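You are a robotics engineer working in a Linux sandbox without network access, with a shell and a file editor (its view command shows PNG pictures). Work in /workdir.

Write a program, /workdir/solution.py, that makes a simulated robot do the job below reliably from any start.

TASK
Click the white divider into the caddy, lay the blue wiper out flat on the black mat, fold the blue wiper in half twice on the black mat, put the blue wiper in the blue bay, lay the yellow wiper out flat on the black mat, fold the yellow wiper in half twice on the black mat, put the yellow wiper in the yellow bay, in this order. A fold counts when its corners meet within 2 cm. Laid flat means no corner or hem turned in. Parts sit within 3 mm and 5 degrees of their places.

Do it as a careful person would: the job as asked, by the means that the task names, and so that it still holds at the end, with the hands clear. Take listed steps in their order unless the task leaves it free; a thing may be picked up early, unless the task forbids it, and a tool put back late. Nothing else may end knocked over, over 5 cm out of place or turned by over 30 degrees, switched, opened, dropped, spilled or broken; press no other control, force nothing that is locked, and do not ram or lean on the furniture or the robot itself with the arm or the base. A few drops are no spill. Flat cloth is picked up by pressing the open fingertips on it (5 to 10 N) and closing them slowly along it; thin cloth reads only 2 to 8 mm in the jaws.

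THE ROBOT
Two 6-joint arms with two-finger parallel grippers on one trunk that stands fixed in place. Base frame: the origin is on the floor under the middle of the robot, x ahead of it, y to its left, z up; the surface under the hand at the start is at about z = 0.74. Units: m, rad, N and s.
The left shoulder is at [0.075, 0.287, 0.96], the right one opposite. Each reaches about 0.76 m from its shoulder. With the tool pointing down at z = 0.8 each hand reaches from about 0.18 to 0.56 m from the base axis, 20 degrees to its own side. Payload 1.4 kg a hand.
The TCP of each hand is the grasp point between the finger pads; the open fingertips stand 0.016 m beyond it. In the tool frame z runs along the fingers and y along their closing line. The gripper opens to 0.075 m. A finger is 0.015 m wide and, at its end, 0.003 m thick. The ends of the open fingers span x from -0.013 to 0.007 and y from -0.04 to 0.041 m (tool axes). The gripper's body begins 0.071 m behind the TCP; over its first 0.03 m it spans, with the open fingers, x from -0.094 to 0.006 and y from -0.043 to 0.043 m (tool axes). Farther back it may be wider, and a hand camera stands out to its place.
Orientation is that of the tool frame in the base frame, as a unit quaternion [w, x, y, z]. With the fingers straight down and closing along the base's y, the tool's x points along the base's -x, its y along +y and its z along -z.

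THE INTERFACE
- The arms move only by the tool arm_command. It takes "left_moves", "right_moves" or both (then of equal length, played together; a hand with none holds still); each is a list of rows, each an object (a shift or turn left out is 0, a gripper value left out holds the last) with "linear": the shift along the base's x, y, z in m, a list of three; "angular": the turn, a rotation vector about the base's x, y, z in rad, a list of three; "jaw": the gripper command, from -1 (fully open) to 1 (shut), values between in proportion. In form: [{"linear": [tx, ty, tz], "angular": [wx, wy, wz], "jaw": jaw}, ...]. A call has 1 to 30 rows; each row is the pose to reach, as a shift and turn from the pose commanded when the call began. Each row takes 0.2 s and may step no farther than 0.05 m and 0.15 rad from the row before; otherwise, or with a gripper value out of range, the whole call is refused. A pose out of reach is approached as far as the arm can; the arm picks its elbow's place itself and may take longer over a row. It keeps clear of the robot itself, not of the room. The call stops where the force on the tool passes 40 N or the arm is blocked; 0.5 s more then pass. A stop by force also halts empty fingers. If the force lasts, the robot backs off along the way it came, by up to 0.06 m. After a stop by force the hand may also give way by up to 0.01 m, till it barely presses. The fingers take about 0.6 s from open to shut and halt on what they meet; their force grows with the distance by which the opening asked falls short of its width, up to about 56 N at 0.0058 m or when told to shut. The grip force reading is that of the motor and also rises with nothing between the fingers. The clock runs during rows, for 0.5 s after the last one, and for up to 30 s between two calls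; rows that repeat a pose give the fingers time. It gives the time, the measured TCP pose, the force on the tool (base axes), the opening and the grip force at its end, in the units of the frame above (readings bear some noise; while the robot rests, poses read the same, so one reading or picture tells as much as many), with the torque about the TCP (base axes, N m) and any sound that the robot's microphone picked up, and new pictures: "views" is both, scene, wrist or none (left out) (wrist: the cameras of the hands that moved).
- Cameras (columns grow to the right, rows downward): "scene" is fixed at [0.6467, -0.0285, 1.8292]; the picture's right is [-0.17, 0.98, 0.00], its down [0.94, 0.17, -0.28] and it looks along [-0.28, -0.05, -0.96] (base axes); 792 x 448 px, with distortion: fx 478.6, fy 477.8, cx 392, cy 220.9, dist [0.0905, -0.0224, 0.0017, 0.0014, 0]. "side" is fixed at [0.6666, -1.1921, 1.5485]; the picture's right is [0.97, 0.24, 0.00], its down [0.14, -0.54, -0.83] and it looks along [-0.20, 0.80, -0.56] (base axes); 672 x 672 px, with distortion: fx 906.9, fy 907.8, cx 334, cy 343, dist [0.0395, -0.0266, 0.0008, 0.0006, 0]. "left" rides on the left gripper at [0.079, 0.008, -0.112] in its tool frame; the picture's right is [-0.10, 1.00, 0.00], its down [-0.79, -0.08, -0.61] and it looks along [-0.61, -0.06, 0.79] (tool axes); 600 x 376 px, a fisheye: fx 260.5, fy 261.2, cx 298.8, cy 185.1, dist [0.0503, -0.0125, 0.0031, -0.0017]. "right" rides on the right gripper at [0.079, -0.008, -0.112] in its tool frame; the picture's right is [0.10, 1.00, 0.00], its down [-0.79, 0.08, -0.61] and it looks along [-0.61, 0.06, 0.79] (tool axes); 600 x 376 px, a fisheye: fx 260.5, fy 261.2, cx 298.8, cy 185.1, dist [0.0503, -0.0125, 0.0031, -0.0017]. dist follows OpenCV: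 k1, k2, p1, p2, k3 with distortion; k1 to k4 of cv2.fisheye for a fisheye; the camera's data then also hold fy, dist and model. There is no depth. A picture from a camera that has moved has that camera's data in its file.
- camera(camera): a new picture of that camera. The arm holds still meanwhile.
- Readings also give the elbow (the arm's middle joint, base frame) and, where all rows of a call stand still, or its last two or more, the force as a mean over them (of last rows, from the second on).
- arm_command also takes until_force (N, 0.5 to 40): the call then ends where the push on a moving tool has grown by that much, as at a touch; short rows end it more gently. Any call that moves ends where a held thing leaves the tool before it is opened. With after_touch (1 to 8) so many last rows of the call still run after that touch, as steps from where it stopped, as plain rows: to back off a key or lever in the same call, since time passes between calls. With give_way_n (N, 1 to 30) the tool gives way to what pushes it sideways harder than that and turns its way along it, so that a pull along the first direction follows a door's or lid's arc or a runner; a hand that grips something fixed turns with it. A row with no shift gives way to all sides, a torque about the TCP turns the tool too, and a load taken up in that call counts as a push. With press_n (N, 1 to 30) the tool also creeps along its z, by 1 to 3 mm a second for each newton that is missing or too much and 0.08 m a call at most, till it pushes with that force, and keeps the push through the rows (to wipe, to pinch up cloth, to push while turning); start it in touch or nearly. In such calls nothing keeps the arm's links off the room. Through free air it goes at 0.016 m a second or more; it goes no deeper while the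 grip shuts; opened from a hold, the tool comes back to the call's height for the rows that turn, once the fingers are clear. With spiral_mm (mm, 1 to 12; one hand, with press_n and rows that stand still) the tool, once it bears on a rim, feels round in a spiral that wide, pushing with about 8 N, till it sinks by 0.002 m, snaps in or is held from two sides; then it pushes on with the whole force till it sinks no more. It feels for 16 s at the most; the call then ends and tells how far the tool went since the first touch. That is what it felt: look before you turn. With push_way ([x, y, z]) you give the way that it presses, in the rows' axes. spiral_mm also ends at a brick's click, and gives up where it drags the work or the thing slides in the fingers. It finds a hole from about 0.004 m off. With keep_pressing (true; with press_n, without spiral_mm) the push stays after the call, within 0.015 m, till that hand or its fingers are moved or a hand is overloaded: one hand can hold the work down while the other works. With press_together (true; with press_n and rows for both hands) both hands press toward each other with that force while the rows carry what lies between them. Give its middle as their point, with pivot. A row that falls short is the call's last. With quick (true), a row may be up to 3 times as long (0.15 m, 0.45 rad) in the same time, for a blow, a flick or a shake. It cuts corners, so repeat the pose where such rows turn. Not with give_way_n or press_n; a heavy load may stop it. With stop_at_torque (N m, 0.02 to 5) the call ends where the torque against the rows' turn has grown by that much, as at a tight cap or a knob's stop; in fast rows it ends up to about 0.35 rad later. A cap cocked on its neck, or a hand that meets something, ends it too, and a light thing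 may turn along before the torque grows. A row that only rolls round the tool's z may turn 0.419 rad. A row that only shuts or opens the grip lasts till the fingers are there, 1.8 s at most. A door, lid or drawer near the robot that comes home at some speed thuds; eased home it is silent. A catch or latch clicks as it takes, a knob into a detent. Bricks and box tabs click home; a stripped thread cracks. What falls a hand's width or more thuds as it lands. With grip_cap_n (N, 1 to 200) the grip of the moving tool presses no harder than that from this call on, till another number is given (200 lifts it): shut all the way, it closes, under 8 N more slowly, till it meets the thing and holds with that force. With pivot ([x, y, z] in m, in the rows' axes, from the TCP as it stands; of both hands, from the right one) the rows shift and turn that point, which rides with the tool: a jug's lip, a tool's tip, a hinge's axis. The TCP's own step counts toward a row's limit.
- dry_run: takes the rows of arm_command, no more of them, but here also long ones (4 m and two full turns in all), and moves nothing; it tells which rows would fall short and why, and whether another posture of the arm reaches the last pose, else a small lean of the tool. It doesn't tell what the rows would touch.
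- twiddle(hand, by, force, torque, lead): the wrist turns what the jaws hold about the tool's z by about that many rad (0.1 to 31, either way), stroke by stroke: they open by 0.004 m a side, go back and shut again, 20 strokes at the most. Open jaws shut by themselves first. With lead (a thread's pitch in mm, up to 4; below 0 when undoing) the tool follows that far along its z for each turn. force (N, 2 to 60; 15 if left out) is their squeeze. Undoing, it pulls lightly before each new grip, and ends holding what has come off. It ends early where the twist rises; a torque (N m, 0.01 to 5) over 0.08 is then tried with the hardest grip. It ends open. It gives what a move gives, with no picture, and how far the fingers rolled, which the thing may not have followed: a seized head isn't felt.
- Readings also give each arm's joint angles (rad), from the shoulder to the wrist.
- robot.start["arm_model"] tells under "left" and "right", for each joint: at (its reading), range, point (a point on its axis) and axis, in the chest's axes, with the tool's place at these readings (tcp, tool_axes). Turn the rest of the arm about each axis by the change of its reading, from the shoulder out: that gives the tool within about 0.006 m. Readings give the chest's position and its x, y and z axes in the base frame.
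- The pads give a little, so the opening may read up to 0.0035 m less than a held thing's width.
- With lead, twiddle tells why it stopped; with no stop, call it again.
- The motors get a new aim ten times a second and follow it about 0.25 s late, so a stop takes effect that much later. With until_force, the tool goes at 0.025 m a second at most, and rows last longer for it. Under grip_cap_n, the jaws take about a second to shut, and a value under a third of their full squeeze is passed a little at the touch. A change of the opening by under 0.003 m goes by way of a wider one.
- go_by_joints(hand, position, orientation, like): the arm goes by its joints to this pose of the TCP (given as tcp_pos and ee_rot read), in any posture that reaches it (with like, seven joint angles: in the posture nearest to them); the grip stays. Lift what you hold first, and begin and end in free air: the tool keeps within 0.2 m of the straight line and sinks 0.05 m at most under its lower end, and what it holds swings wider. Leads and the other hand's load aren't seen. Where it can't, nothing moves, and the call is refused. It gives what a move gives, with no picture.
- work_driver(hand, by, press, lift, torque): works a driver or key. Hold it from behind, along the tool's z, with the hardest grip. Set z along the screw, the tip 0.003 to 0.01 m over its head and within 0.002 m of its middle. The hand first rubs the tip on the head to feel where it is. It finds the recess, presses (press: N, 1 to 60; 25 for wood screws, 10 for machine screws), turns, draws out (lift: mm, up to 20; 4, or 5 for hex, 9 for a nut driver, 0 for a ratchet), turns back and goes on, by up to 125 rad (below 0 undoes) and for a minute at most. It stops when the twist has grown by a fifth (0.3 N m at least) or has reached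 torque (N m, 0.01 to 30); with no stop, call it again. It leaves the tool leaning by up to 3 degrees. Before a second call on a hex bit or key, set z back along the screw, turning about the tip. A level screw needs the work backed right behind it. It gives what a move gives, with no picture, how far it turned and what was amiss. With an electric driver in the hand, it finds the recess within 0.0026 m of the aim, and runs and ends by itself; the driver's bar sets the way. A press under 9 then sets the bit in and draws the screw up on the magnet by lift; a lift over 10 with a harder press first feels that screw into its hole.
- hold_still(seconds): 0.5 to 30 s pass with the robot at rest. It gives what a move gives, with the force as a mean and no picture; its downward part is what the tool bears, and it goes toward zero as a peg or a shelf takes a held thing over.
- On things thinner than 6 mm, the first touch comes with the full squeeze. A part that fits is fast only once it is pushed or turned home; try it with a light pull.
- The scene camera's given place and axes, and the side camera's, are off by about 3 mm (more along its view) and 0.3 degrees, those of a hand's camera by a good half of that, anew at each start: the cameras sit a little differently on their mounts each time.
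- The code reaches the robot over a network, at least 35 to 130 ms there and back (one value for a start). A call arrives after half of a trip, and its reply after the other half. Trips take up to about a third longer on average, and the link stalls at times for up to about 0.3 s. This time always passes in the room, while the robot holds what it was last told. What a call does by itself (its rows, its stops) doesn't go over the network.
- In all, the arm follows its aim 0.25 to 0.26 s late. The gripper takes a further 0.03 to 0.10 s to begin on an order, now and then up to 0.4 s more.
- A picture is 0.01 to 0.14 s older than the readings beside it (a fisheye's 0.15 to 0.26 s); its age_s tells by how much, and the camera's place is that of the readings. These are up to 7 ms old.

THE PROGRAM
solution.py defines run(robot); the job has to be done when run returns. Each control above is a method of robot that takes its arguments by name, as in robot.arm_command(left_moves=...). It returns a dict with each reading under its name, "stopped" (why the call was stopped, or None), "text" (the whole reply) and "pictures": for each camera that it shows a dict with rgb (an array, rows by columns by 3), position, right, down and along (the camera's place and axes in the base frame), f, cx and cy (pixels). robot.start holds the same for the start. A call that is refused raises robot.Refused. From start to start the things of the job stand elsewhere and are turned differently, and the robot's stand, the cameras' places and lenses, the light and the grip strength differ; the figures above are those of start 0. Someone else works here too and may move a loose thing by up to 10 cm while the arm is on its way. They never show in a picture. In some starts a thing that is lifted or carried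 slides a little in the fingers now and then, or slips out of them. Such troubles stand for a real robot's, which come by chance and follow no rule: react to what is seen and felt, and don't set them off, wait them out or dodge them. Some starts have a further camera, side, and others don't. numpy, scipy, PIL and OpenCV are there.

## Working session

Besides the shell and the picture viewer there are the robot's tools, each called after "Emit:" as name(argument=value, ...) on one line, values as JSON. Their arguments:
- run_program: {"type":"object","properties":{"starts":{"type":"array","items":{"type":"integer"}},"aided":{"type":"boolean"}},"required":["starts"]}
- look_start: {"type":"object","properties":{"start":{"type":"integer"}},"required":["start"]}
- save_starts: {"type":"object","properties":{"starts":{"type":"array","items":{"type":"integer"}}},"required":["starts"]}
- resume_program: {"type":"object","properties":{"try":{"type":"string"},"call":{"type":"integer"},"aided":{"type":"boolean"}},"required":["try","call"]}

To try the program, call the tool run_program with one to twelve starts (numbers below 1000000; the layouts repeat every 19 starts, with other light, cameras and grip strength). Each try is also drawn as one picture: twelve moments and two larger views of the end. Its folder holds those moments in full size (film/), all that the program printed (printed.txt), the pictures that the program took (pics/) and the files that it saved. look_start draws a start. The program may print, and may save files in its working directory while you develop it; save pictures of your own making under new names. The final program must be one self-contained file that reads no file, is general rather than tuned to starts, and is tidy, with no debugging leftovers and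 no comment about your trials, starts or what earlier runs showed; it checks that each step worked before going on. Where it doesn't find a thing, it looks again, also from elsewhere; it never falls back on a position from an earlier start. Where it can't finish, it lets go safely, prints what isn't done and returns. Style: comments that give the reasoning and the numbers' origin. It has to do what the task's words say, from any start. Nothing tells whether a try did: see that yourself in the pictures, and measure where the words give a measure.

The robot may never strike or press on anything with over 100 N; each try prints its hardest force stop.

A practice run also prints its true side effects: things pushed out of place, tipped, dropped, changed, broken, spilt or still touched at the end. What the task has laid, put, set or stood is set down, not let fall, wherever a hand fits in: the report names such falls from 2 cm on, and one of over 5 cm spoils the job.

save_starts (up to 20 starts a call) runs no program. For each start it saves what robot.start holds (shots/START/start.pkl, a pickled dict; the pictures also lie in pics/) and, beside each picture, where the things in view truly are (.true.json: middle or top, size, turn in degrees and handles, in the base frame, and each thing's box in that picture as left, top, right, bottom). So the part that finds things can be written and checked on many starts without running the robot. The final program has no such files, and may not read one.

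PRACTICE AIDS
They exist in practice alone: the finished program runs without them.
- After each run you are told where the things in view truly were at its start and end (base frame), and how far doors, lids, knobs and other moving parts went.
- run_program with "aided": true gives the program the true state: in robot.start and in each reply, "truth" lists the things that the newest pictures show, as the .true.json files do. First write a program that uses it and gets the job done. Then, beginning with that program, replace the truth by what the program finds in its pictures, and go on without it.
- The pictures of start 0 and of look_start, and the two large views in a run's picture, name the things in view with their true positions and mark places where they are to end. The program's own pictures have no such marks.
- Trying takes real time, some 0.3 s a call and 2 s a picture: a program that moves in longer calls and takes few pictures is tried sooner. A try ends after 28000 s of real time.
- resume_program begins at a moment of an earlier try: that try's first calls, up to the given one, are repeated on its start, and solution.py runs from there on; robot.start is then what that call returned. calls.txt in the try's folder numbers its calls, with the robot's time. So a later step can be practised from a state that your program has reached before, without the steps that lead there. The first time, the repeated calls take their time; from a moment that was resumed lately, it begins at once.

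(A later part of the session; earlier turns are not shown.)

View /workdir/tmp/a.png

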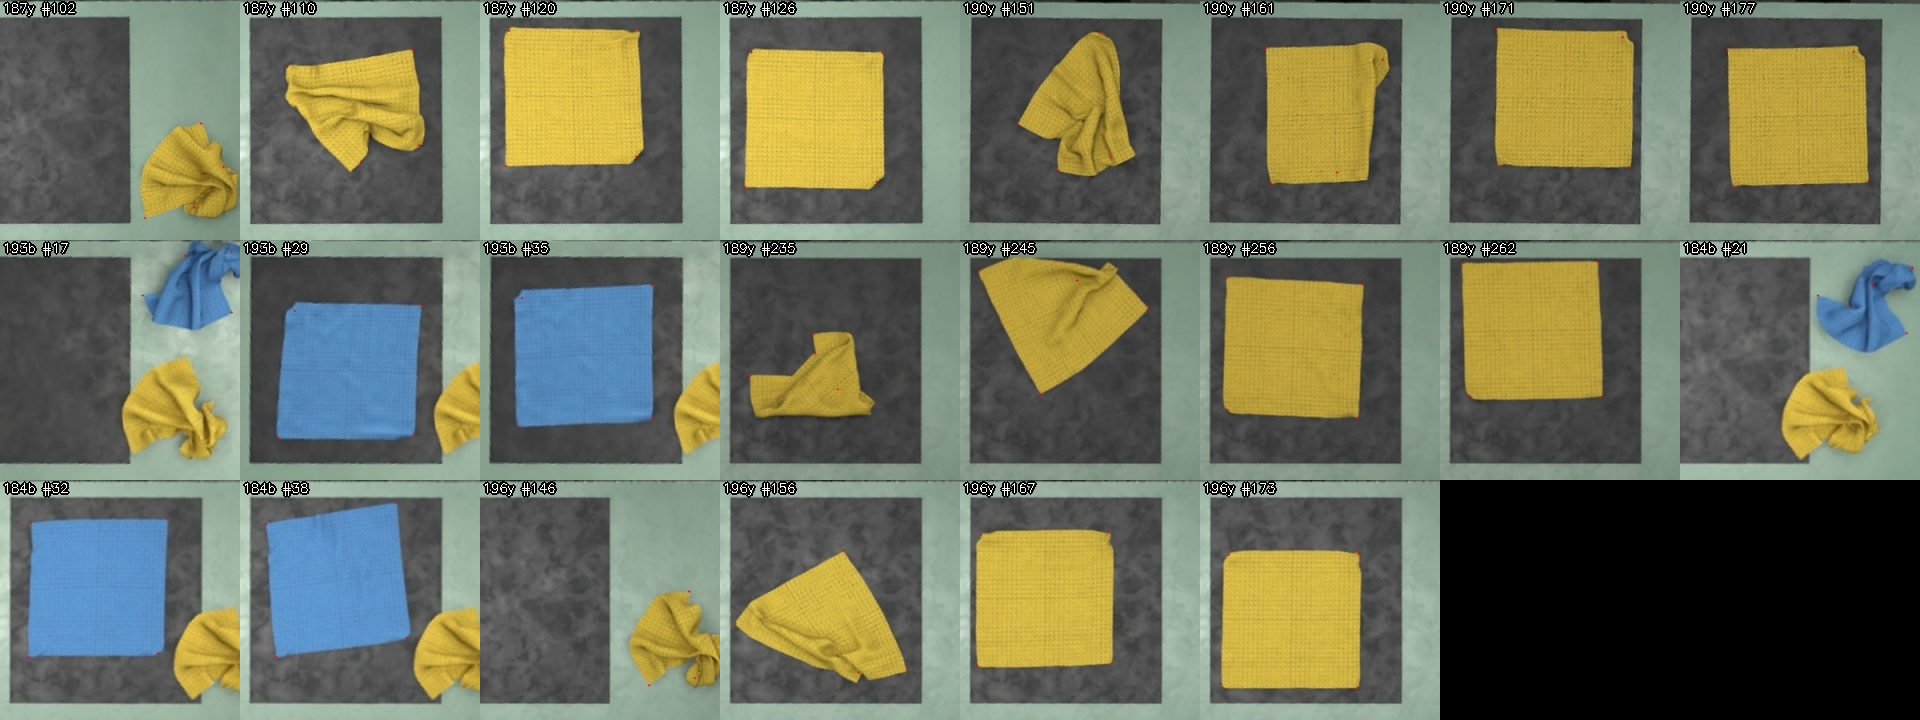

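```bash
cd /workdir; wc -l parts/*; cat parts/30_arms.py parts/70_handling.py
```

```text
  132 parts/10_geometry.py
   98 parts/20_landmarks.py
  336 parts/30_arms.py
  187 parts/40_bench.py
  208 parts/50_divider.py
  145 parts/60_outline.py
  215 parts/70_handling.py
  227 parts/75_flat.py
   85 parts/80_fold.py
  178 parts/85_stow.py
 1811 total
# ----------------------------------------------------------------------------------------------
# The arms. A pose is (place of the fingertips, orientation of the tool).
# ----------------------------------------------------------------------------------------------

HANDS = ("left", "right")
SIDE = {"left": 1, "right": -1}
TIP = np.array([-0.003, 0.0, 0.016])  # middle of the fingers' ends, from the TCP, in tool axes
OPEN = 0.075
POINT_DOWN = Rotation.from_matrix(np.diag([-1.0, 1.0, -1.0]))
# Link lengths and joint ranges, read off robot.start["arm_model"].
SHOULDER_OUT, SHOULDER_Z, UPPER_ARM, FOREARM, WRIST_LINK = 0.02, 0.96, 0.264, 0.2522, 0.074
WRIST_FROM_TCP = np.array([-0.0442, 0.0, -0.1665])
MOST_TWIST = 104  # the wrist rolls by 118 degrees either way; leaning the tool uses up the rest
# The hand's camera hangs under a tool that leans outward: at this tilt it clears the table by 2 cm.
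LOW_TILT = 38
TRAVEL_Z = TABLE_Z + 0.075  # the divider and a crumpled wiper stand up to 66 mm high


def tool(yaw, tilt=0.0, roll=0.0):
    """Fingers down and closing across the heading yaw.

    Their tips lean that way by tilt, and the wrist to the left of it by roll.
    """
    return Rotation.from_euler("ZXY", [yaw, -roll, -tilt], degrees=True) * POINT_DOWN


def lean(turn, way, angle):
    """The orientation with the wrist swung toward the heading way."""
    return Rotation.from_rotvec(toward(way + 90) * np.radians(angle)) * turn


def tool_angles(turn):
    """The yaw, tilt and roll from which tool() makes this orientation."""
    yaw, roll, tilt = (turn * POINT_DOWN).as_euler("ZXY", degrees=True)
    return yaw, -tilt, -roll


def hands_apart(poses):
    """Whether two grippers keep clear, each taken as 6 cm balls round body, camera and wrist."""
    balls = np.array([(-0.055, 0, -0.09), (0, 0, -0.09), (0.06, 0, -0.115), WRIST_FROM_TCP])
    one, other = (tip + turn.apply(balls - TIP) for tip, turn in poses)
    return norm(one[:, None] - other, axis=-1).min() > 0.12


class Hand:
    """One arm's reach, and what its camera has shown about the error of its readings."""

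    # The error (rotation vector, shift) is taken as offsets of the six joints, plus the scene
    # camera's own offset, plus a part that changes over a hand's width, plus the gears' play.
    JOINT_SPREAD = np.radians([1.5, 2.5, 3.5, 4.0, 1.5, 2.5]) ** 2
    FRAME_SPREAD = np.diag([0.006] * 3 + [0.006] * 3) ** 2
    LOCAL_SPREAD = np.diag([0.005] * 3 + [0.002] * 3) ** 2
    PLAY_SPREAD = np.diag([0.003] * 3 + [0.0015] * 3) ** 2

    def __init__(self, name, start):
        self.name = name
        self.base = at(start["arm_model"][name]["point"][0], SHOULDER_Z)
        self.sightings, self.weights = [], []

    def posture(self, tip, turn):
        """Inverse kinematics: least room to a joint's end (rad), the joints' axes and places."""
        axes = turn.as_matrix()
        wrist = tip + axes @ (WRIST_FROM_TCP - TIP)
        out = unit(at(wrist - self.base, 0))
        across = np.array([-out[1], out[0], 0.0])
        pitch = np.arctan2(axes[:, 2] @ out, axes[2, 2]) % (2 * np.pi)
        shoulder = self.base + SHOULDER_OUT * out
        knuckle = wrist - WRIST_LINK * (np.sin(pitch) * out + np.cos(pitch) * UP)
        span = knuckle - shoulder
        cosine = (span @ span - UPPER_ARM ** 2 - FOREARM ** 2) / (2 * UPPER_ARM * FOREARM)
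        bend = np.arccos(min(max(cosine, -1), 1))
        lift = np.arctan2(span @ out, span[2]) - np.arctan2(FOREARM * np.sin(bend),
                                                            UPPER_ARM + FOREARM * np.cos(bend))
        elbow = shoulder + UPPER_ARM * (np.sin(lift) * out + np.cos(lift) * UP)
        swing = np.sin(pitch) * UP - np.cos(pitch) * out
        # The elbow reads 0.24 rad when straight; it is kept 0.3 rad short of that singularity.
        room = min(bend - 0.3, 2.814 - bend, 2.059 - lift, 1.535 + lift,
                   1.535 - abs(pitch - lift - bend - 0.24),
                   2.059 - np.arccos(min(max(-axes[:, 0] @ swing, -1), 1)))
        return (room, np.array([UP, across, across, across, swing, axes[:, 2]]),
                np.array([self.base, shoulder, elbow, knuckle, wrist, wrist]))

    def bearing(self, point):
        return heading(point - self.base)

    def least_tilt(self, tip, yaw, least=0):
        """The least tilt with which the fingertips reach a place, or None."""
        if self.bearing(tip) * SIDE[self.name] < -57:
            return None  # farther across, the forearm would meet the trunk
        if abs(yaw - self.bearing(tip)) > MOST_TWIST:
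            return None
        most = min(80, LOW_TILT + 250 * max(tip[2] - TABLE_Z - 0.01, 0))
        error = self.error(tip, tool(yaw, least))
        read_tip, undo = tip - error[3:], Rotation.from_rotvec(-error[:3])
        for tilt in np.arange(min(least, most), most + 1, 2):
            if self.posture(read_tip, undo * tool(yaw, tilt))[0] > 0.13:
                return tilt
        return None

    def pose(self, tip, yaw, least=0):
        tilt = self.least_tilt(tip, yaw, least)
        return tip, tool(yaw, max(least, LOW_TILT) if tilt is None else tilt)

    def leaning(self, tip, turn):
        """The pose with its fingertips leant outward just as far as the reach needs."""
        axis = toward(self.bearing(tip) - 90)
        for angle in np.radians(np.arange(0, 62, 2)):
            pose = tip, Rotation.from_rotvec(angle * axis) * turn
            if self.posture(*self.corrected(pose, -1))[0] > 0.13:
                break
        return pose

    def _features(self, tip, turn):
        _, axes, places = self.posture(tip, turn)
        jacobian = np.hstack([axes, np.cross(axes, tip - places)]).T
        return jacobian, np.concatenate([tip / 0.12, turn.as_matrix().ravel() / 1.2])

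    def _kinship(self, a, b):
        near = np.exp(-0.5 * np.sum((a[1] - b[1]) ** 2))
        return (a[0] * self.JOINT_SPREAD) @ b[0].T + self.FRAME_SPREAD + near * self.LOCAL_SPREAD

    def error(self, tip, turn):
        """The expected error of the readings at a pose (Gaussian process regression)."""
        if not self.sightings:
            return np.zeros(6)
        here = self._features(tip, turn)
        error = sum(self._kinship(here, s[0]) @ w for s, w in zip(self.sightings, self.weights))
        # The play stays as last seen so long as the hand has hardly moved.
        still = np.exp(-0.5 * np.sum((here[1] - self.sightings[-1][0][1]) ** 2) / 0.6 ** 2)
        return error + still * self.PLAY_SPREAD @ self.weights[-1]

    def learn(self, tip, turn, error, spread):
        self.sightings = self.sightings[-19:] + [(self._features(tip, turn), error, spread)]
        matrix = np.block([[self._kinship(a[0], b[0]) + (a is b) * (a[2] + self.PLAY_SPREAD)
                            for b in self.sightings] for a in self.sightings])
        errors = np.concatenate([s[1] for s in self.sightings])
        self.weights = np.linalg.solve(matrix, errors).reshape(-1, 6)

    def corrected(self, pose, sign):
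        """From a read pose to the true one (sign 1), or back (sign -1)."""
        error = sign * self.error(*pose)
        return pose[0] + error[3:], Rotation.from_rotvec(error[:3]) * pose[1]


class Arms:
    """Moves the hands to true poses and gives pictures with true camera places."""

    def __init__(self, robot):
        self.robot, self.reply = robot, robot.start
        self.hand = {name: Hand(name, robot.start) for name in HANDS}
        self.commanded = {name: self.read(name) for name in HANDS}
        self.landmarks = self.grey_patch = None
        self.tint = {}

    def read(self, name):
        w, x, y, z = self.reply[name + "_ee_rot"]
        turn = Rotation.from_quat([x, y, z, w])
        return self.reply[name + "_tcp_pos"] + turn.apply(TIP), turn

    def where(self, name):
        return self.hand[name].corrected(self.read(name), 1)

    def gap(self, name):
        return self.reply[name + "_finger_gap"]

    def squeeze(self, name):
        return self.reply[name + "_grasp_force"]

    def heard(self):
        return self.reply["text"].partition("heard:")[2].partition("\n")[0]

    def push(self, name):
        """How hard the hand bears on what is under it."""
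        return self.reply.get(name + "_mean force", self.reply[name + "_force"])[2]

    def play(self, rows, views=None, **options):
        """Play each hand's rows of (fingertips, orientation, opening), given as they are read.

        Tells whether all of them were reached.
        """
        if "press_n" in options:
            options["push_way"] = [0, 0, -1]  # along leaning fingers it would skid
        while all(rows.values()):
            call = dict(options)
            for name in rows:
                tip, turn = self.commanded[name]
                moves = call[name + "_moves"] = []
                for to, to_turn, gap in rows[name][:30]:
                    shift = to - to_turn.apply(TIP) - tip + turn.apply(TIP)
                    moves.append({"linear": shift.tolist(),
                                  "angular": (to_turn * turn.inv()).as_rotvec().tolist()})
                    if gap is not None:
                        moves[-1]["jaw"] = float(np.clip(1 - 2 * gap / OPEN, -1, 1))
                    self.commanded[name] = to, to_turn
                if views and len(rows[name]) <= 30:
                    call["views"] = views
            self.reply = self.robot.arm_command(**call)
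            text = self.reply["text"]
            short = bool(self.reply["stopped"]) or "out of reach" in text
            if short or "press_n" in options:
                self.settle(rows)
            # Cloth that only settles in the jaws stops a call too; the caller checks its grip.
            stirred = re.search(r"stopped in row (\d+).*left the tool", text)
            if short and not stirred:
                return False
            rows = {name: r[int(stirred[1]) if stirred else 30:] for name, r in rows.items()}
            if stirred and all(rows.values()):  # the arm was behind its rows when it stopped
                bridge = self.rows_through({name: r[0][:2] for name, r in rows.items()}, 0.2, None)
                rows = {name: bridge[name][:-1] + rows[name] for name in rows}
        return True

    def rows_through(self, ways, speed, gap):
        rows, last = {name: [] for name in ways}, dict(self.commanded)
        gaps = gap if isinstance(gap, dict) else dict.fromkeys(ways, gap)
        for stage in zip(*map(listed, ways.values())):
            goal = dict(zip(ways, stage))
            shift = {name: goal[name][0] - last[name][0] for name in ways}
            swing = {name: (goal[name][1] * last[name][1].inv()).as_rotvec() for name in ways}
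            # A row lasts 0.2 s and may turn 0.15 rad.
            count = max(int(max(norm(shift[name]) / (0.2 * speed), norm(swing[name]) / 0.12))
                        for name in ways) + 1
            for name, share in itertools.product(ways, np.arange(1, count + 1) / count):
                rows[name].append((last[name][0] + share * shift[name],
                                   Rotation.from_rotvec(share * swing[name]) * last[name][1],
                                   gaps[name]))
            last = goal
        return rows

    def move(self, ways, **options):
        """Move hands together through true poses: ways holds a pose or a list for each hand."""
        return self.glide({name: [self.hand[name].corrected(pose, -1) for pose in listed(way)]
                           for name, way in ways.items()}, **options)

    def glide(self, ways, speed=0.15, gap=None, rest=0, **options):
        """The same for poses as they are read; rest rows at the end let the arm catch up."""
        rows = self.rows_through(ways, speed, gap)
        if options.get("views"):
            rest = max(rest, 3)  # the arm and the picture are each a quarter of a second late
        return self.play({name: r + r[-1:] * rest for name, r in rows.items()}, **options)

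    def travel(self, goals, **options):
        """Go to poses in arcs round the shoulders, high enough to pass over everything."""
        ways = {}
        for name, (goal, goal_turn) in goals.items():
            hand, ends = self.hand[name], (self.where(name), (goal, goal_turn))
            floor = TRAVEL_Z if norm((goal - ends[0][0])[:2]) > 0.03 else 0
            ends = np.array([(hand.bearing(tip), norm((tip - hand.base)[:2]), max(tip[2], floor),
                              *tool_angles(turn)) for tip, turn in ends])
            ends[:, 3] = ends[:, 0] + np.clip(wrap(ends[:, 3] - ends[:, 0]), -MOST_TWIST, MOST_TWIST)
            ways[name] = [hand.leaning(at(hand.base + radius * toward(bearing), z), tool(*turn))
                          for bearing, radius, z, *turn in np.linspace(*ends, 5)]
            ways[name].append((goal, goal_turn))
        done = self.move(ways, speed=0.22, rest=1, **options)
        self.settle(goals)
        return done

    def untangle(self, name, tip, turn):
        """Let the robot find its own way to a pose, where a straight one has failed."""
        try:
            self.reply = self.robot.go_by_joints(hand=name, position=(tip - turn.apply(TIP)).tolist(),
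                                                 orientation=np.roll(turn.as_quat(), 1).tolist())
        except self.robot.Refused as refusal:
            print(f"The {name} arm finds no way: {refusal}")
        self.settle([name])

    def stay(self, names, gaps, **options):
        """Hold the pose for one row for each opening in gaps (None leaves the fingers be)."""
        return self.play({name: [(*self.commanded[name], gap) for gap in gaps] for name in names},
                         **options)

    def rise(self, names, height, **options):
        """Lift straight up, leaning the tool only where the reach needs it."""
        poses = {name: self.where(name) for name in names}
        done = self.move({name: self.hand[name].leaning(tip + height * UP, turn)
                          for name, (tip, turn) in poses.items()}, **options)
        self.settle(names)
        return done

    def settle(self, names):
        """In free air the arm rests where it is told: this sheds what pressing left unknown."""
        self.commanded.update({name: self.read(name) for name in names})

    def picture(self, camera):
        """The picture that came with the last move, or a new one, without its colour cast."""
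        cam = self.reply["pictures"].pop(camera, None)
        cam = dict(cam or self.robot.camera(camera=camera)["pictures"][camera])
        cam["clear"] = np.ones(cam["rgb"].shape[:2], bool)
        if camera in HANDS:
            cam["clear"] = clear_of_gripper(cam, *self.read(camera), self.gap(camera))
        if camera not in self.tint and self.grey_patch is not None:
            seen = sample(cam["rgb"] * cam["clear"][..., None], project(cam, self.grey_patch))
            grey = seen[(seen.min(-1) > 25) & (seen.min(-1) > 0.7 * seen.max(-1))]
            if len(grey) > 400:
                self.tint[camera] = np.float32(grey.mean() / grey.mean(0))
        cam["rgb"] = cam["rgb"] * self.tint.get(camera, np.ones(3, np.float32))
        return cam

    def look(self, name, landmarks=None):
        """A picture of the hand's camera at its true place; the hand learns from it."""
        cam, hand, (tip, turn) = self.picture(name), self.hand[name], self.read(name)
        guess = hand.error(tip, turn)
        edges = (landmarks or self.landmarks)(displaced(cam, guess, tip)["position"])
        # Unseen, the hand may be 6 degrees (30 pixels) off; later, a degree or two.
        angle, shift, reaches = 0.06, 0.012, (30, 20, 10, 5, 3, 3)
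        if len(hand.sightings) > 1:
            angle, shift, reaches = 0.015, 0.006, (12, 7, 4, 3)
        error, information, fitted = fit_edges(lambda x: displaced(cam, x, tip), edge_layers(cam),
                                               edges, guess,
                                               np.diag([angle] * 3 + [shift] * 3) ** 2, reaches)
        if len(fitted) >= 35:
            hand.learn(tip, turn, error, np.linalg.inv(information / 2 + np.eye(6) * 100))
        cam["located"] = len(fitted) >= 100
        if not cam["located"]:
            error = hand.error(tip, turn)
        cam["hand"] = tip + error[3:], Rotation.from_rotvec(error[:3]) * turn
        return displaced(cam, error, tip)


def clear_of_gripper(cam, tip, turn, gap):
    """The pixels of a hand's camera that lie inside its image circle and beside the gripper."""
    g = gap / 2
    # Hulls, in tool axes, that just cover a finger and the gripper's body in the picture.
    finger = np.array([(0.004, g - 0.001, 0.018), (0.004, g + 0.005, 0.018),
                       (0.008, g + 0.013, -0.03), (0.012, g + 0.021, -0.068),
                       (0.004, g + 0.02, -0.082), (-0.055, g - 0.002, -0.068),
                       (0.008, g - 0.001, -0.068)])
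    body = [(0.008, s * y, z) for s in (1, -1)
            for y, z in ((0.044, -0.071), (0, -0.071), (0.04, -0.095), (0.03, -0.125))]
    clear = np.zeros(cam["rgb"].shape[:2], np.uint8)
    cv2.circle(clear, (round(cam["cx"]), round(cam["cy"])), clear.shape[1] // 2 - 2, 1, -1)
    for solid in (finger, finger * [1, -1, 1], body):
        pixels = project(cam, tip + turn.apply(solid - TIP))
        cv2.fillConvexPoly(clear, cv2.convexHull(pixels.astype(np.int32)), 0)
    return clear > 0


# ----------------------------------------------------------------------------------------------
# Handling cloth with the fingertips.
# ----------------------------------------------------------------------------------------------

PINCH = 0.04  # the least opening that gathers a ridge tall enough to hold
MARGIN = 0.016  # nearer to a hem, a closing finger slides off it
HOVER = 0.07  # from here a hand's camera sees both the cloth and enough landmarks
BITE = 0.028  # of a hem, this much makes a loop that holds, yet springs flat when let go
RELEASE = 0.028  # let go this high, a held hem has room to uncurl; the rest lies already
BETWEEN_HANDS = np.array([0.435, -0.03, MAT_Z])  # here they can face each other clear of the trunk


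class Scoop:
    """A grip on an edge: one finger pins the cloth, the other sweeps the edge up against it."""

    def __init__(self, pin, out, yaw, tilt, bite=BITE):
        self.pin, self.out, self.yaw, self.tilt = pin, out, yaw, tilt
        self.gap = bite + 0.012
        self.shut = pin, tool(yaw, tilt)

    def pose(self, misses):
        """Rolled by 2 degrees, the sweeping finger stands a ply lower than the other. A miss
        mostly means that the other stood on several plies, seldom that it did not pin."""
        return (self.pin + toward(self.out) * self.gap / 2,
                lean(self.shut[1], self.out, (2, 8, 5, 0.5)[misses % 4]))


class Handling:
    """The moves from which a wiper's steps are made."""

    def __init__(self, work, colour):
        self.work, self.arms, self.bench, self.colour = work, work.arms, work.bench, colour
        self.hand = work.arms.hand
        self.outline = self.other = self.doubted = None
        self.missed = []  # where scoops have come up empty

    def see(self):
        for cam in self.work.viewpoints("left"):
            self.outline = Outline.find(cam, self.bench, self.colour)
            self.other = Outline.find(cam, self.bench, "yellow") if self.colour == "blue" else None
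            if self.outline:
                return self.outline
        raise Trouble("it is nowhere to be seen")

    def on_mat(self, wish, length, width):
        """The place nearest to wish for a piece this size: on the mat, clear of the other wiper."""
        places = TopView.grid(wish - 0.25, wish + 0.25, MAT_Z, 0.005).reshape(-1, 3)
        corners = places[:, None] + rectangle(np.zeros(3), length, width, 0)
        lack = np.maximum(0.02 - depth_inside(self.bench.mat_outline, corners).min(1), 0)
        if self.other:
            clear = np.abs(self.other.points[::4, :2] - places[:, None, :2]) - (length / 2, width / 2)
            lack += 0.5 * np.maximum(0.04 - clear.max(-1).min(-1), 0)
        return places[np.argmin(norm(places - wish, axis=1) + 6 * lack)]

    def lies_on_mat(self, quad):
        return depth_inside(self.bench.mat_outline, quad.corners).min() > 0.002

    def surface(self, point):
        return at(point, self.bench.ground(point) + PLY / 2)

    def still_there(self, cam, point):
        """Whether a hand's camera shows the cloth round a point as the outline has it."""
        view = TopView(cam, point - 0.04, point + 0.04, self.outline.view.z, 0.001)
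        expected = sample(self.outline.mask.astype(np.float32), self.outline.view.cell(view.points))
        _, found = hue(view, self.colour)  # in the hand's shadow it falls to a third
        missing, extra = (morph(wrong & view.seen, cv2.MORPH_OPEN, 3).sum() / (view.seen.sum() + 1)
                          for wrong in ((found < 0.2) & (expected > 0.5),
                                        (found > 0.6) & (expected < 0.5)))
        print("TEST still", round(missing, 2), round(extra, 2))
        # Seen aslant, a heap also covers ground behind it. If the next overview shows the wiper
        # where it was, the alarm is not believed again.
        unmoved = self.doubted is not None and norm(self.doubted - self.outline.middle) < 0.004
        if unmoved or (missing < 0.1 and extra < 0.2):
            return True
        self.doubted = self.outline.middle
        return False

    def touch(self, poses, gap, force, marks=(), run_ups=()):
        """Set the open fingertips on the cloth and press.

        Where marks gives a hand a corner and its heading, the hand keeps its distance from that
        corner as its own camera shows it, which is three times as sharp as the scene camera.
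        """
        arms, poses = self.arms, dict(poses)
        over = {name: self.hand[name].leaning(tip + HOVER * UP, turn)
                for name, (tip, turn) in poses.items()}
        need(arms.travel(over, gap=gap, views="wrist"), "a hand could not get there")
        for name, (tip, turn) in poses.items():
            cam = arms.look(name)
            need(self.outline is None or self.still_there(cam, tip), "it has been moved")
            if name in marks:
                offs = [at(corner_in(cam, self.colour, corner, out) - corner, 0)
                        for corner, out in listed(marks[name])]
                DEBUG("mark", self, cam, name, listed(marks[name]), offs)
                poses[name] = tip + np.clip(offs, -0.012, 0.012).mean(0), turn
        down = {}
        for name, (tip, turn) in poses.items():
            steps = np.outer((0.02, 0.014, 0.008), UP)
            if name in run_ups:
                steps = [at(run_ups[name], 0.02), at(run_ups[name], 0.004), 0.004 * UP]
            down[name] = [self.hand[name].leaning(tip + step, turn) for step in steps]
        need(arms.move(down, speed=0.06), "a hand was blocked")
        arms.stay(poses, [None] * 6, press_n=force)

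    def pinch(self, poses, marks=()):
        PINCH = P["pinch"]
        self.touch(poses, PINCH, P["pforce"], marks)
        DEBUG("pinching", self, poses)
        self.arms.stay(poses, [PINCH * 2 / 3, PINCH / 3, 0, 0], press_n=P["pforce"])
        self.tighten(poses)
        DEBUG("pinched", self, poses)
        self.check_grip(poses)

    def scoop(self, grips, hold=0.0, force=8, follow=0.45):
        arms, rows = self.arms, {}
        self.touch({name: grip.pose(sum(norm(pin - grip.pin) < 0.04 for pin in self.missed)) for name, grip in grips.items()},
                   {name: grip.gap for name, grip in grips.items()}, force)
        DEBUG("pressed", self, grips)
        for name, grip in grips.items():
            tip, turn = arms.commanded[name]
            rows[name] = [(tip - toward(grip.out) * follow * (grip.gap - gap), turn, gap)
                          for gap in (*np.linspace(grip.gap, hold, 6)[1:], hold)]
        arms.play(rows, press_n=force)
        if not hold:
            self.tighten(grips)
        DEBUG("scooped", self, grips)
        self.missed += [grip.pin for name, grip in grips.items() if not self.holds(name)]
        self.check_grip(grips)

    def tighten(self, names):
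        """Fingers that rub on the mat are slow: give them time to reach their full squeeze."""
        if min(map(self.arms.squeeze, names)) < 25:
            self.arms.stay(names, [0, 0])

    def holds(self, name):
        """Shut on a ridge of cloth the jaws read 2 mm, and under 0.5 mm on nothing."""
        return self.arms.gap(name) > 0.0005

    def check_grip(self, names):
        need(all(map(self.holds, names)), "it is not in the fingers")

    def carry(self, ways, **options):
        need(self.arms.move(ways, **options), "a hand could not go on")
        self.check_grip(ways)

    def let_go(self, names, gap=0.05):
        self.arms.stay(names, [gap / 2, gap, gap])
        self.arms.rise(names, 0.05)

    def withdraw(self, name):
        """Draw leaning fingers back along themselves, so that they lift no cloth."""
        tip, turn = self.arms.commanded[name]
        self.arms.glide({name: (tip - turn.apply([0, 0, 0.07]), turn)}, speed=0.06)

    def put_down(self):
        """Lower whatever a hand still holds to the bench, and free the hands."""
        arms = self.arms
        poses = {name: arms.where(name) for name in HANDS}
        busy = [name for name in HANDS if norm(poses[name][0] - PARKED[name][0]) > 0.05]
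        holding = [name for name in busy if arms.gap(name) < 0.02
                   and poses[name][0][2] > TABLE_Z + 0.03]
        if holding:
            shift = self.bench.mat[0] - 0.07 - np.mean([poses[name][0][0] for name in holding])
            arms.move({name: self.hand[name].leaning(at(poses[name][0] + [shift, 0, 0], MAT_Z + 0.015),
                                                     tool(tool_angles(poses[name][1])[0], 15))
                       for name in holding}, speed=0.1)
        if busy:
            arms.stay(busy, [0.02, 0.05, 0.05])
            arms.rise(busy, HOVER)

    def trail(self, name, drop):
        """Lift what one hand holds till it hangs free, and lay it out toward that hand's side."""
        hand, middle = self.hand[name], self.on_mat(BETWEEN_HANDS, WIPER_SIDE, WIPER_SIDE)

        def path(*stations):
            places = [middle + [0, aside * SIDE[name], height] for aside, height in stations]
            return {name: [hand.pose(place, hand.bearing(place), 10) for place in places]}

        self.arms.rise([name], 0.06)
        self.carry(path((-0.03, 0.2), (-0.1, drop + 0.02)), rest=5)
        DEBUG("shaken", self)
        self.carry(path((-0.08, drop - 0.08), (0.13, 0.04), (0.16, RELEASE)), speed=0.1)
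        self.let_go([name])

    def slide(self, ways, gap=0.005, **aiming):
        """Press lightly and push the cloth along: it clings to the pads more than to the mat."""
        self.touch({name: way[0] for name, way in ways.items()}, gap, 5, **aiming)
        sunk = {name: (self.arms.where(name)[0] - way[0][0]) * UP for name, way in ways.items()}
        self.arms.move({name: [(tip + sunk[name], turn) for tip, turn in way[1:]]
                        for name, way in ways.items()}, speed=0.05, press_n=3, rest=1)
        self.arms.rise(ways, HOVER)

    def along(self, name, path):
        """Poses for sliding along a path, with the hand as it points from its shoulder."""
        yaw = self.hand[name].bearing(np.mean(path, 0))
        return [self.hand[name].pose(self.surface(place), yaw, 10) for place in path]

    def turn(self, middle, goal, spots, angle):
        """Slide the whole wiper round by angle and its middle to goal, with a hand on each spot.

        Spread fingers pass the turn on best. But side by side the wrists need 15 cm, so on
        spots closer than that they lean apart, and then only shut fingers both touch.
        """
        angle, ways = angle + np.clip(angle, -3, 3), {}  # the cloth stays 3 degrees behind
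        close = norm(spots[0] - spots[1]) < 0.15
        for name, spot in zip(HANDS, spots):
            hand, shares = self.hand[name], np.linspace(0, 1, 7)
            path = [self.surface(mix(middle, goal, share) + spun(spot - middle, share * angle))
                    for share in shares]
            yaw, roll = (0, 12 * SIDE[name]) if close else (hand.bearing(np.mean(path, 0)), 0)
            ways[name] = [hand.leaning(place, tool(yaw + (share - 0.5) * angle, 10, roll))
                          for place, share in zip(path, shares)]
        self.slide(ways, 0.005 if close else 0.03)
```

```bash
cd /workdir; cat parts/80_fold.py
```

```text
class Fold(Handling):
    """Both folds, from one grip on the middles of the side hems.

    Lifted by these, the wiper's halves hang equally long and are drawn out on the mat as a strip.
    Then one hand lets go, and the other swings its end of the crease half a turn round the
    wiper's middle: that half of the strip rolls over like a cone and trails onto the other.
    So no finger comes near the corners, where a grip would shift the plies and curl them for good.
    """

    STUB = PINCH / 2 - 0.004  # how far the pinched ridge reaches beyond the fingertips' place

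    def run(self):
        quad = Quad(self.see())
        DEBUG("flat", self, quad)
        crease = self.on_mat(BETWEEN_HANDS - [0.015, 0, 0], WIPER_SIDE / 2, WIPER_SIDE)
        crease[0] -= WIPER_SIDE / 4 - 0.01
        swinging, other = "right", "left"

        def pose(name, place, angle):
            if name == other:
                return self.hand[name].leaning(place, tool(angle - 90 * SIDE[name], 15))
            bearing = self.hand[name].bearing(place)
            twist = np.clip(angle + 90 * SIDE[name] - bearing, -P["twist"], P["twist"])
            return self.hand[name].leaning(place, tool(bearing + twist, P["tilt"]))

        ends = {"left": [2, 3], "right": [0, 1]}
        middles = {name: quad.corners[ends[name]].mean(0) for name in HANDS}
        across = heading(middles["left"] - middles["right"])
        self.pinch({name: pose(name, self.surface(middles[name] - SIDE[name] * MARGIN * toward(across)), across - 90)
                    for name in HANDS},
                   {name: [(quad.corners[i], quad.outs[i]) for i in ends[name]] for name in HANDS})

        def path(*stations):
            return {name: [pose(name, crease + [ahead, SIDE[name] * (WIPER_SIDE / 2 - MARGIN + 0.004), height], 0)
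                           for ahead, height in stations] for name in HANDS}

        drop = WIPER_SIDE / 2 - 0.01
        self.arms.rise(HANDS, 0.06, speed=0.08)
        self.carry(path((drop - 0.03, drop + 0.025), (drop + 0.12, drop + 0.02)), speed=0.08, rest=4)
        DEBUG("hung1", self)
        self.carry(path((drop + 0.04, drop - 0.012), (drop - 0.02, drop - 0.04), (0.02, 0.014),
                        (0, 0.007)), speed=0.07, views="wrist")
        tips = {name: self.arms.look(name)["hand"][0] for name in HANDS}
        self.let_go([other], 0.035)
        self.work.park([other])
        DEBUG("fold1", self, swinging)
        self.swing(swinging, tips[swinging], tips[other])
        self.check()

    def swing(self, name, start, end):
        arms, hand, sense = self.arms, self.hand[name], -SIDE[name]
        ahead, radius = heading(end - start) - 90 * sense, norm(end - start) / 2 - P["slack"]
        middle, first_yaw = at((start + end) / 2, MAT_Z), tool_angles(arms.where(name)[1])[0]

        def pose(angle, shift=0.0):
            height = np.interp(angle, [0, 20, P["down"], 180], [0.01, P["H"], P["H"], P["low"]])
            out = np.sqrt(radius ** 2 - (height - 0.01) ** 2)
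            place = (middle - self.STUB * toward(ahead) + shift
                     + spun([self.STUB * toward(angle)[0], -sense * out, height], ahead + sense * angle))
            yaw = mix(first_yaw, ahead + 90 * sense, angle / 180)
            return hand.leaning(place, lean(tool(yaw, mix(P["tilt"], P["tilt2"], angle / 180)), yaw + 90 * sense, P["roll"] * min(angle / 90, 1)))

        self.carry({name: [pose(angle) for angle in range(0, 136, 15)]}, speed=0.06, views="wrist")
        guess = end + spun([-self.STUB, sense * MARGIN, 0], ahead)
        cam = arms.look(name)
        shift = at(corner_in(cam, self.colour, guess, ahead + 135 * sense) - guess, 0)
        print("TEST shift", (shift * 1e3).round())
        DEBUG("swung", self, name, cam, guess + shift)
        shift = np.clip(shift, -0.012, 0.012) * P["look"] + spun([-P["over"], -sense * P["in"], 0], ahead)
        self.carry({name: [pose(angle, shift) for angle in (150, 160, 170, 180)]}, speed=0.05, rest=2)
        DEBUG("down", self, name)
        arms.stay([name], [0.012, 0.024, 0.024])
        self.withdraw(name)

    def check(self):
        quad = Quad(self.see())
        DEBUG("fold2", self, quad)
        need(quad.sides.max() < WIPER_SIDE / 2 + 0.012 and quad.bluntness[2] < 0.028
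             and quad.waviness < 0.005 and self.outline.share > 0.23, "its corners do not meet")


P = dict(pforce=7, iron=0, inset=0.045, still=1, pinch=0.04, twist=108, tilt=-5, tilt2=0, slack=0.004, down=155, H=0.05, low=0.018, roll=42, look=1, over=0.004, off=0.016, tipbite=0.036, skew=1, spring=0.004,
         slope=0.35, askew=28, sroll=(50, 40, 20), far=0.058,
         tries=5, shear=0.014, rounds=40, **{"in": -0.009})
```

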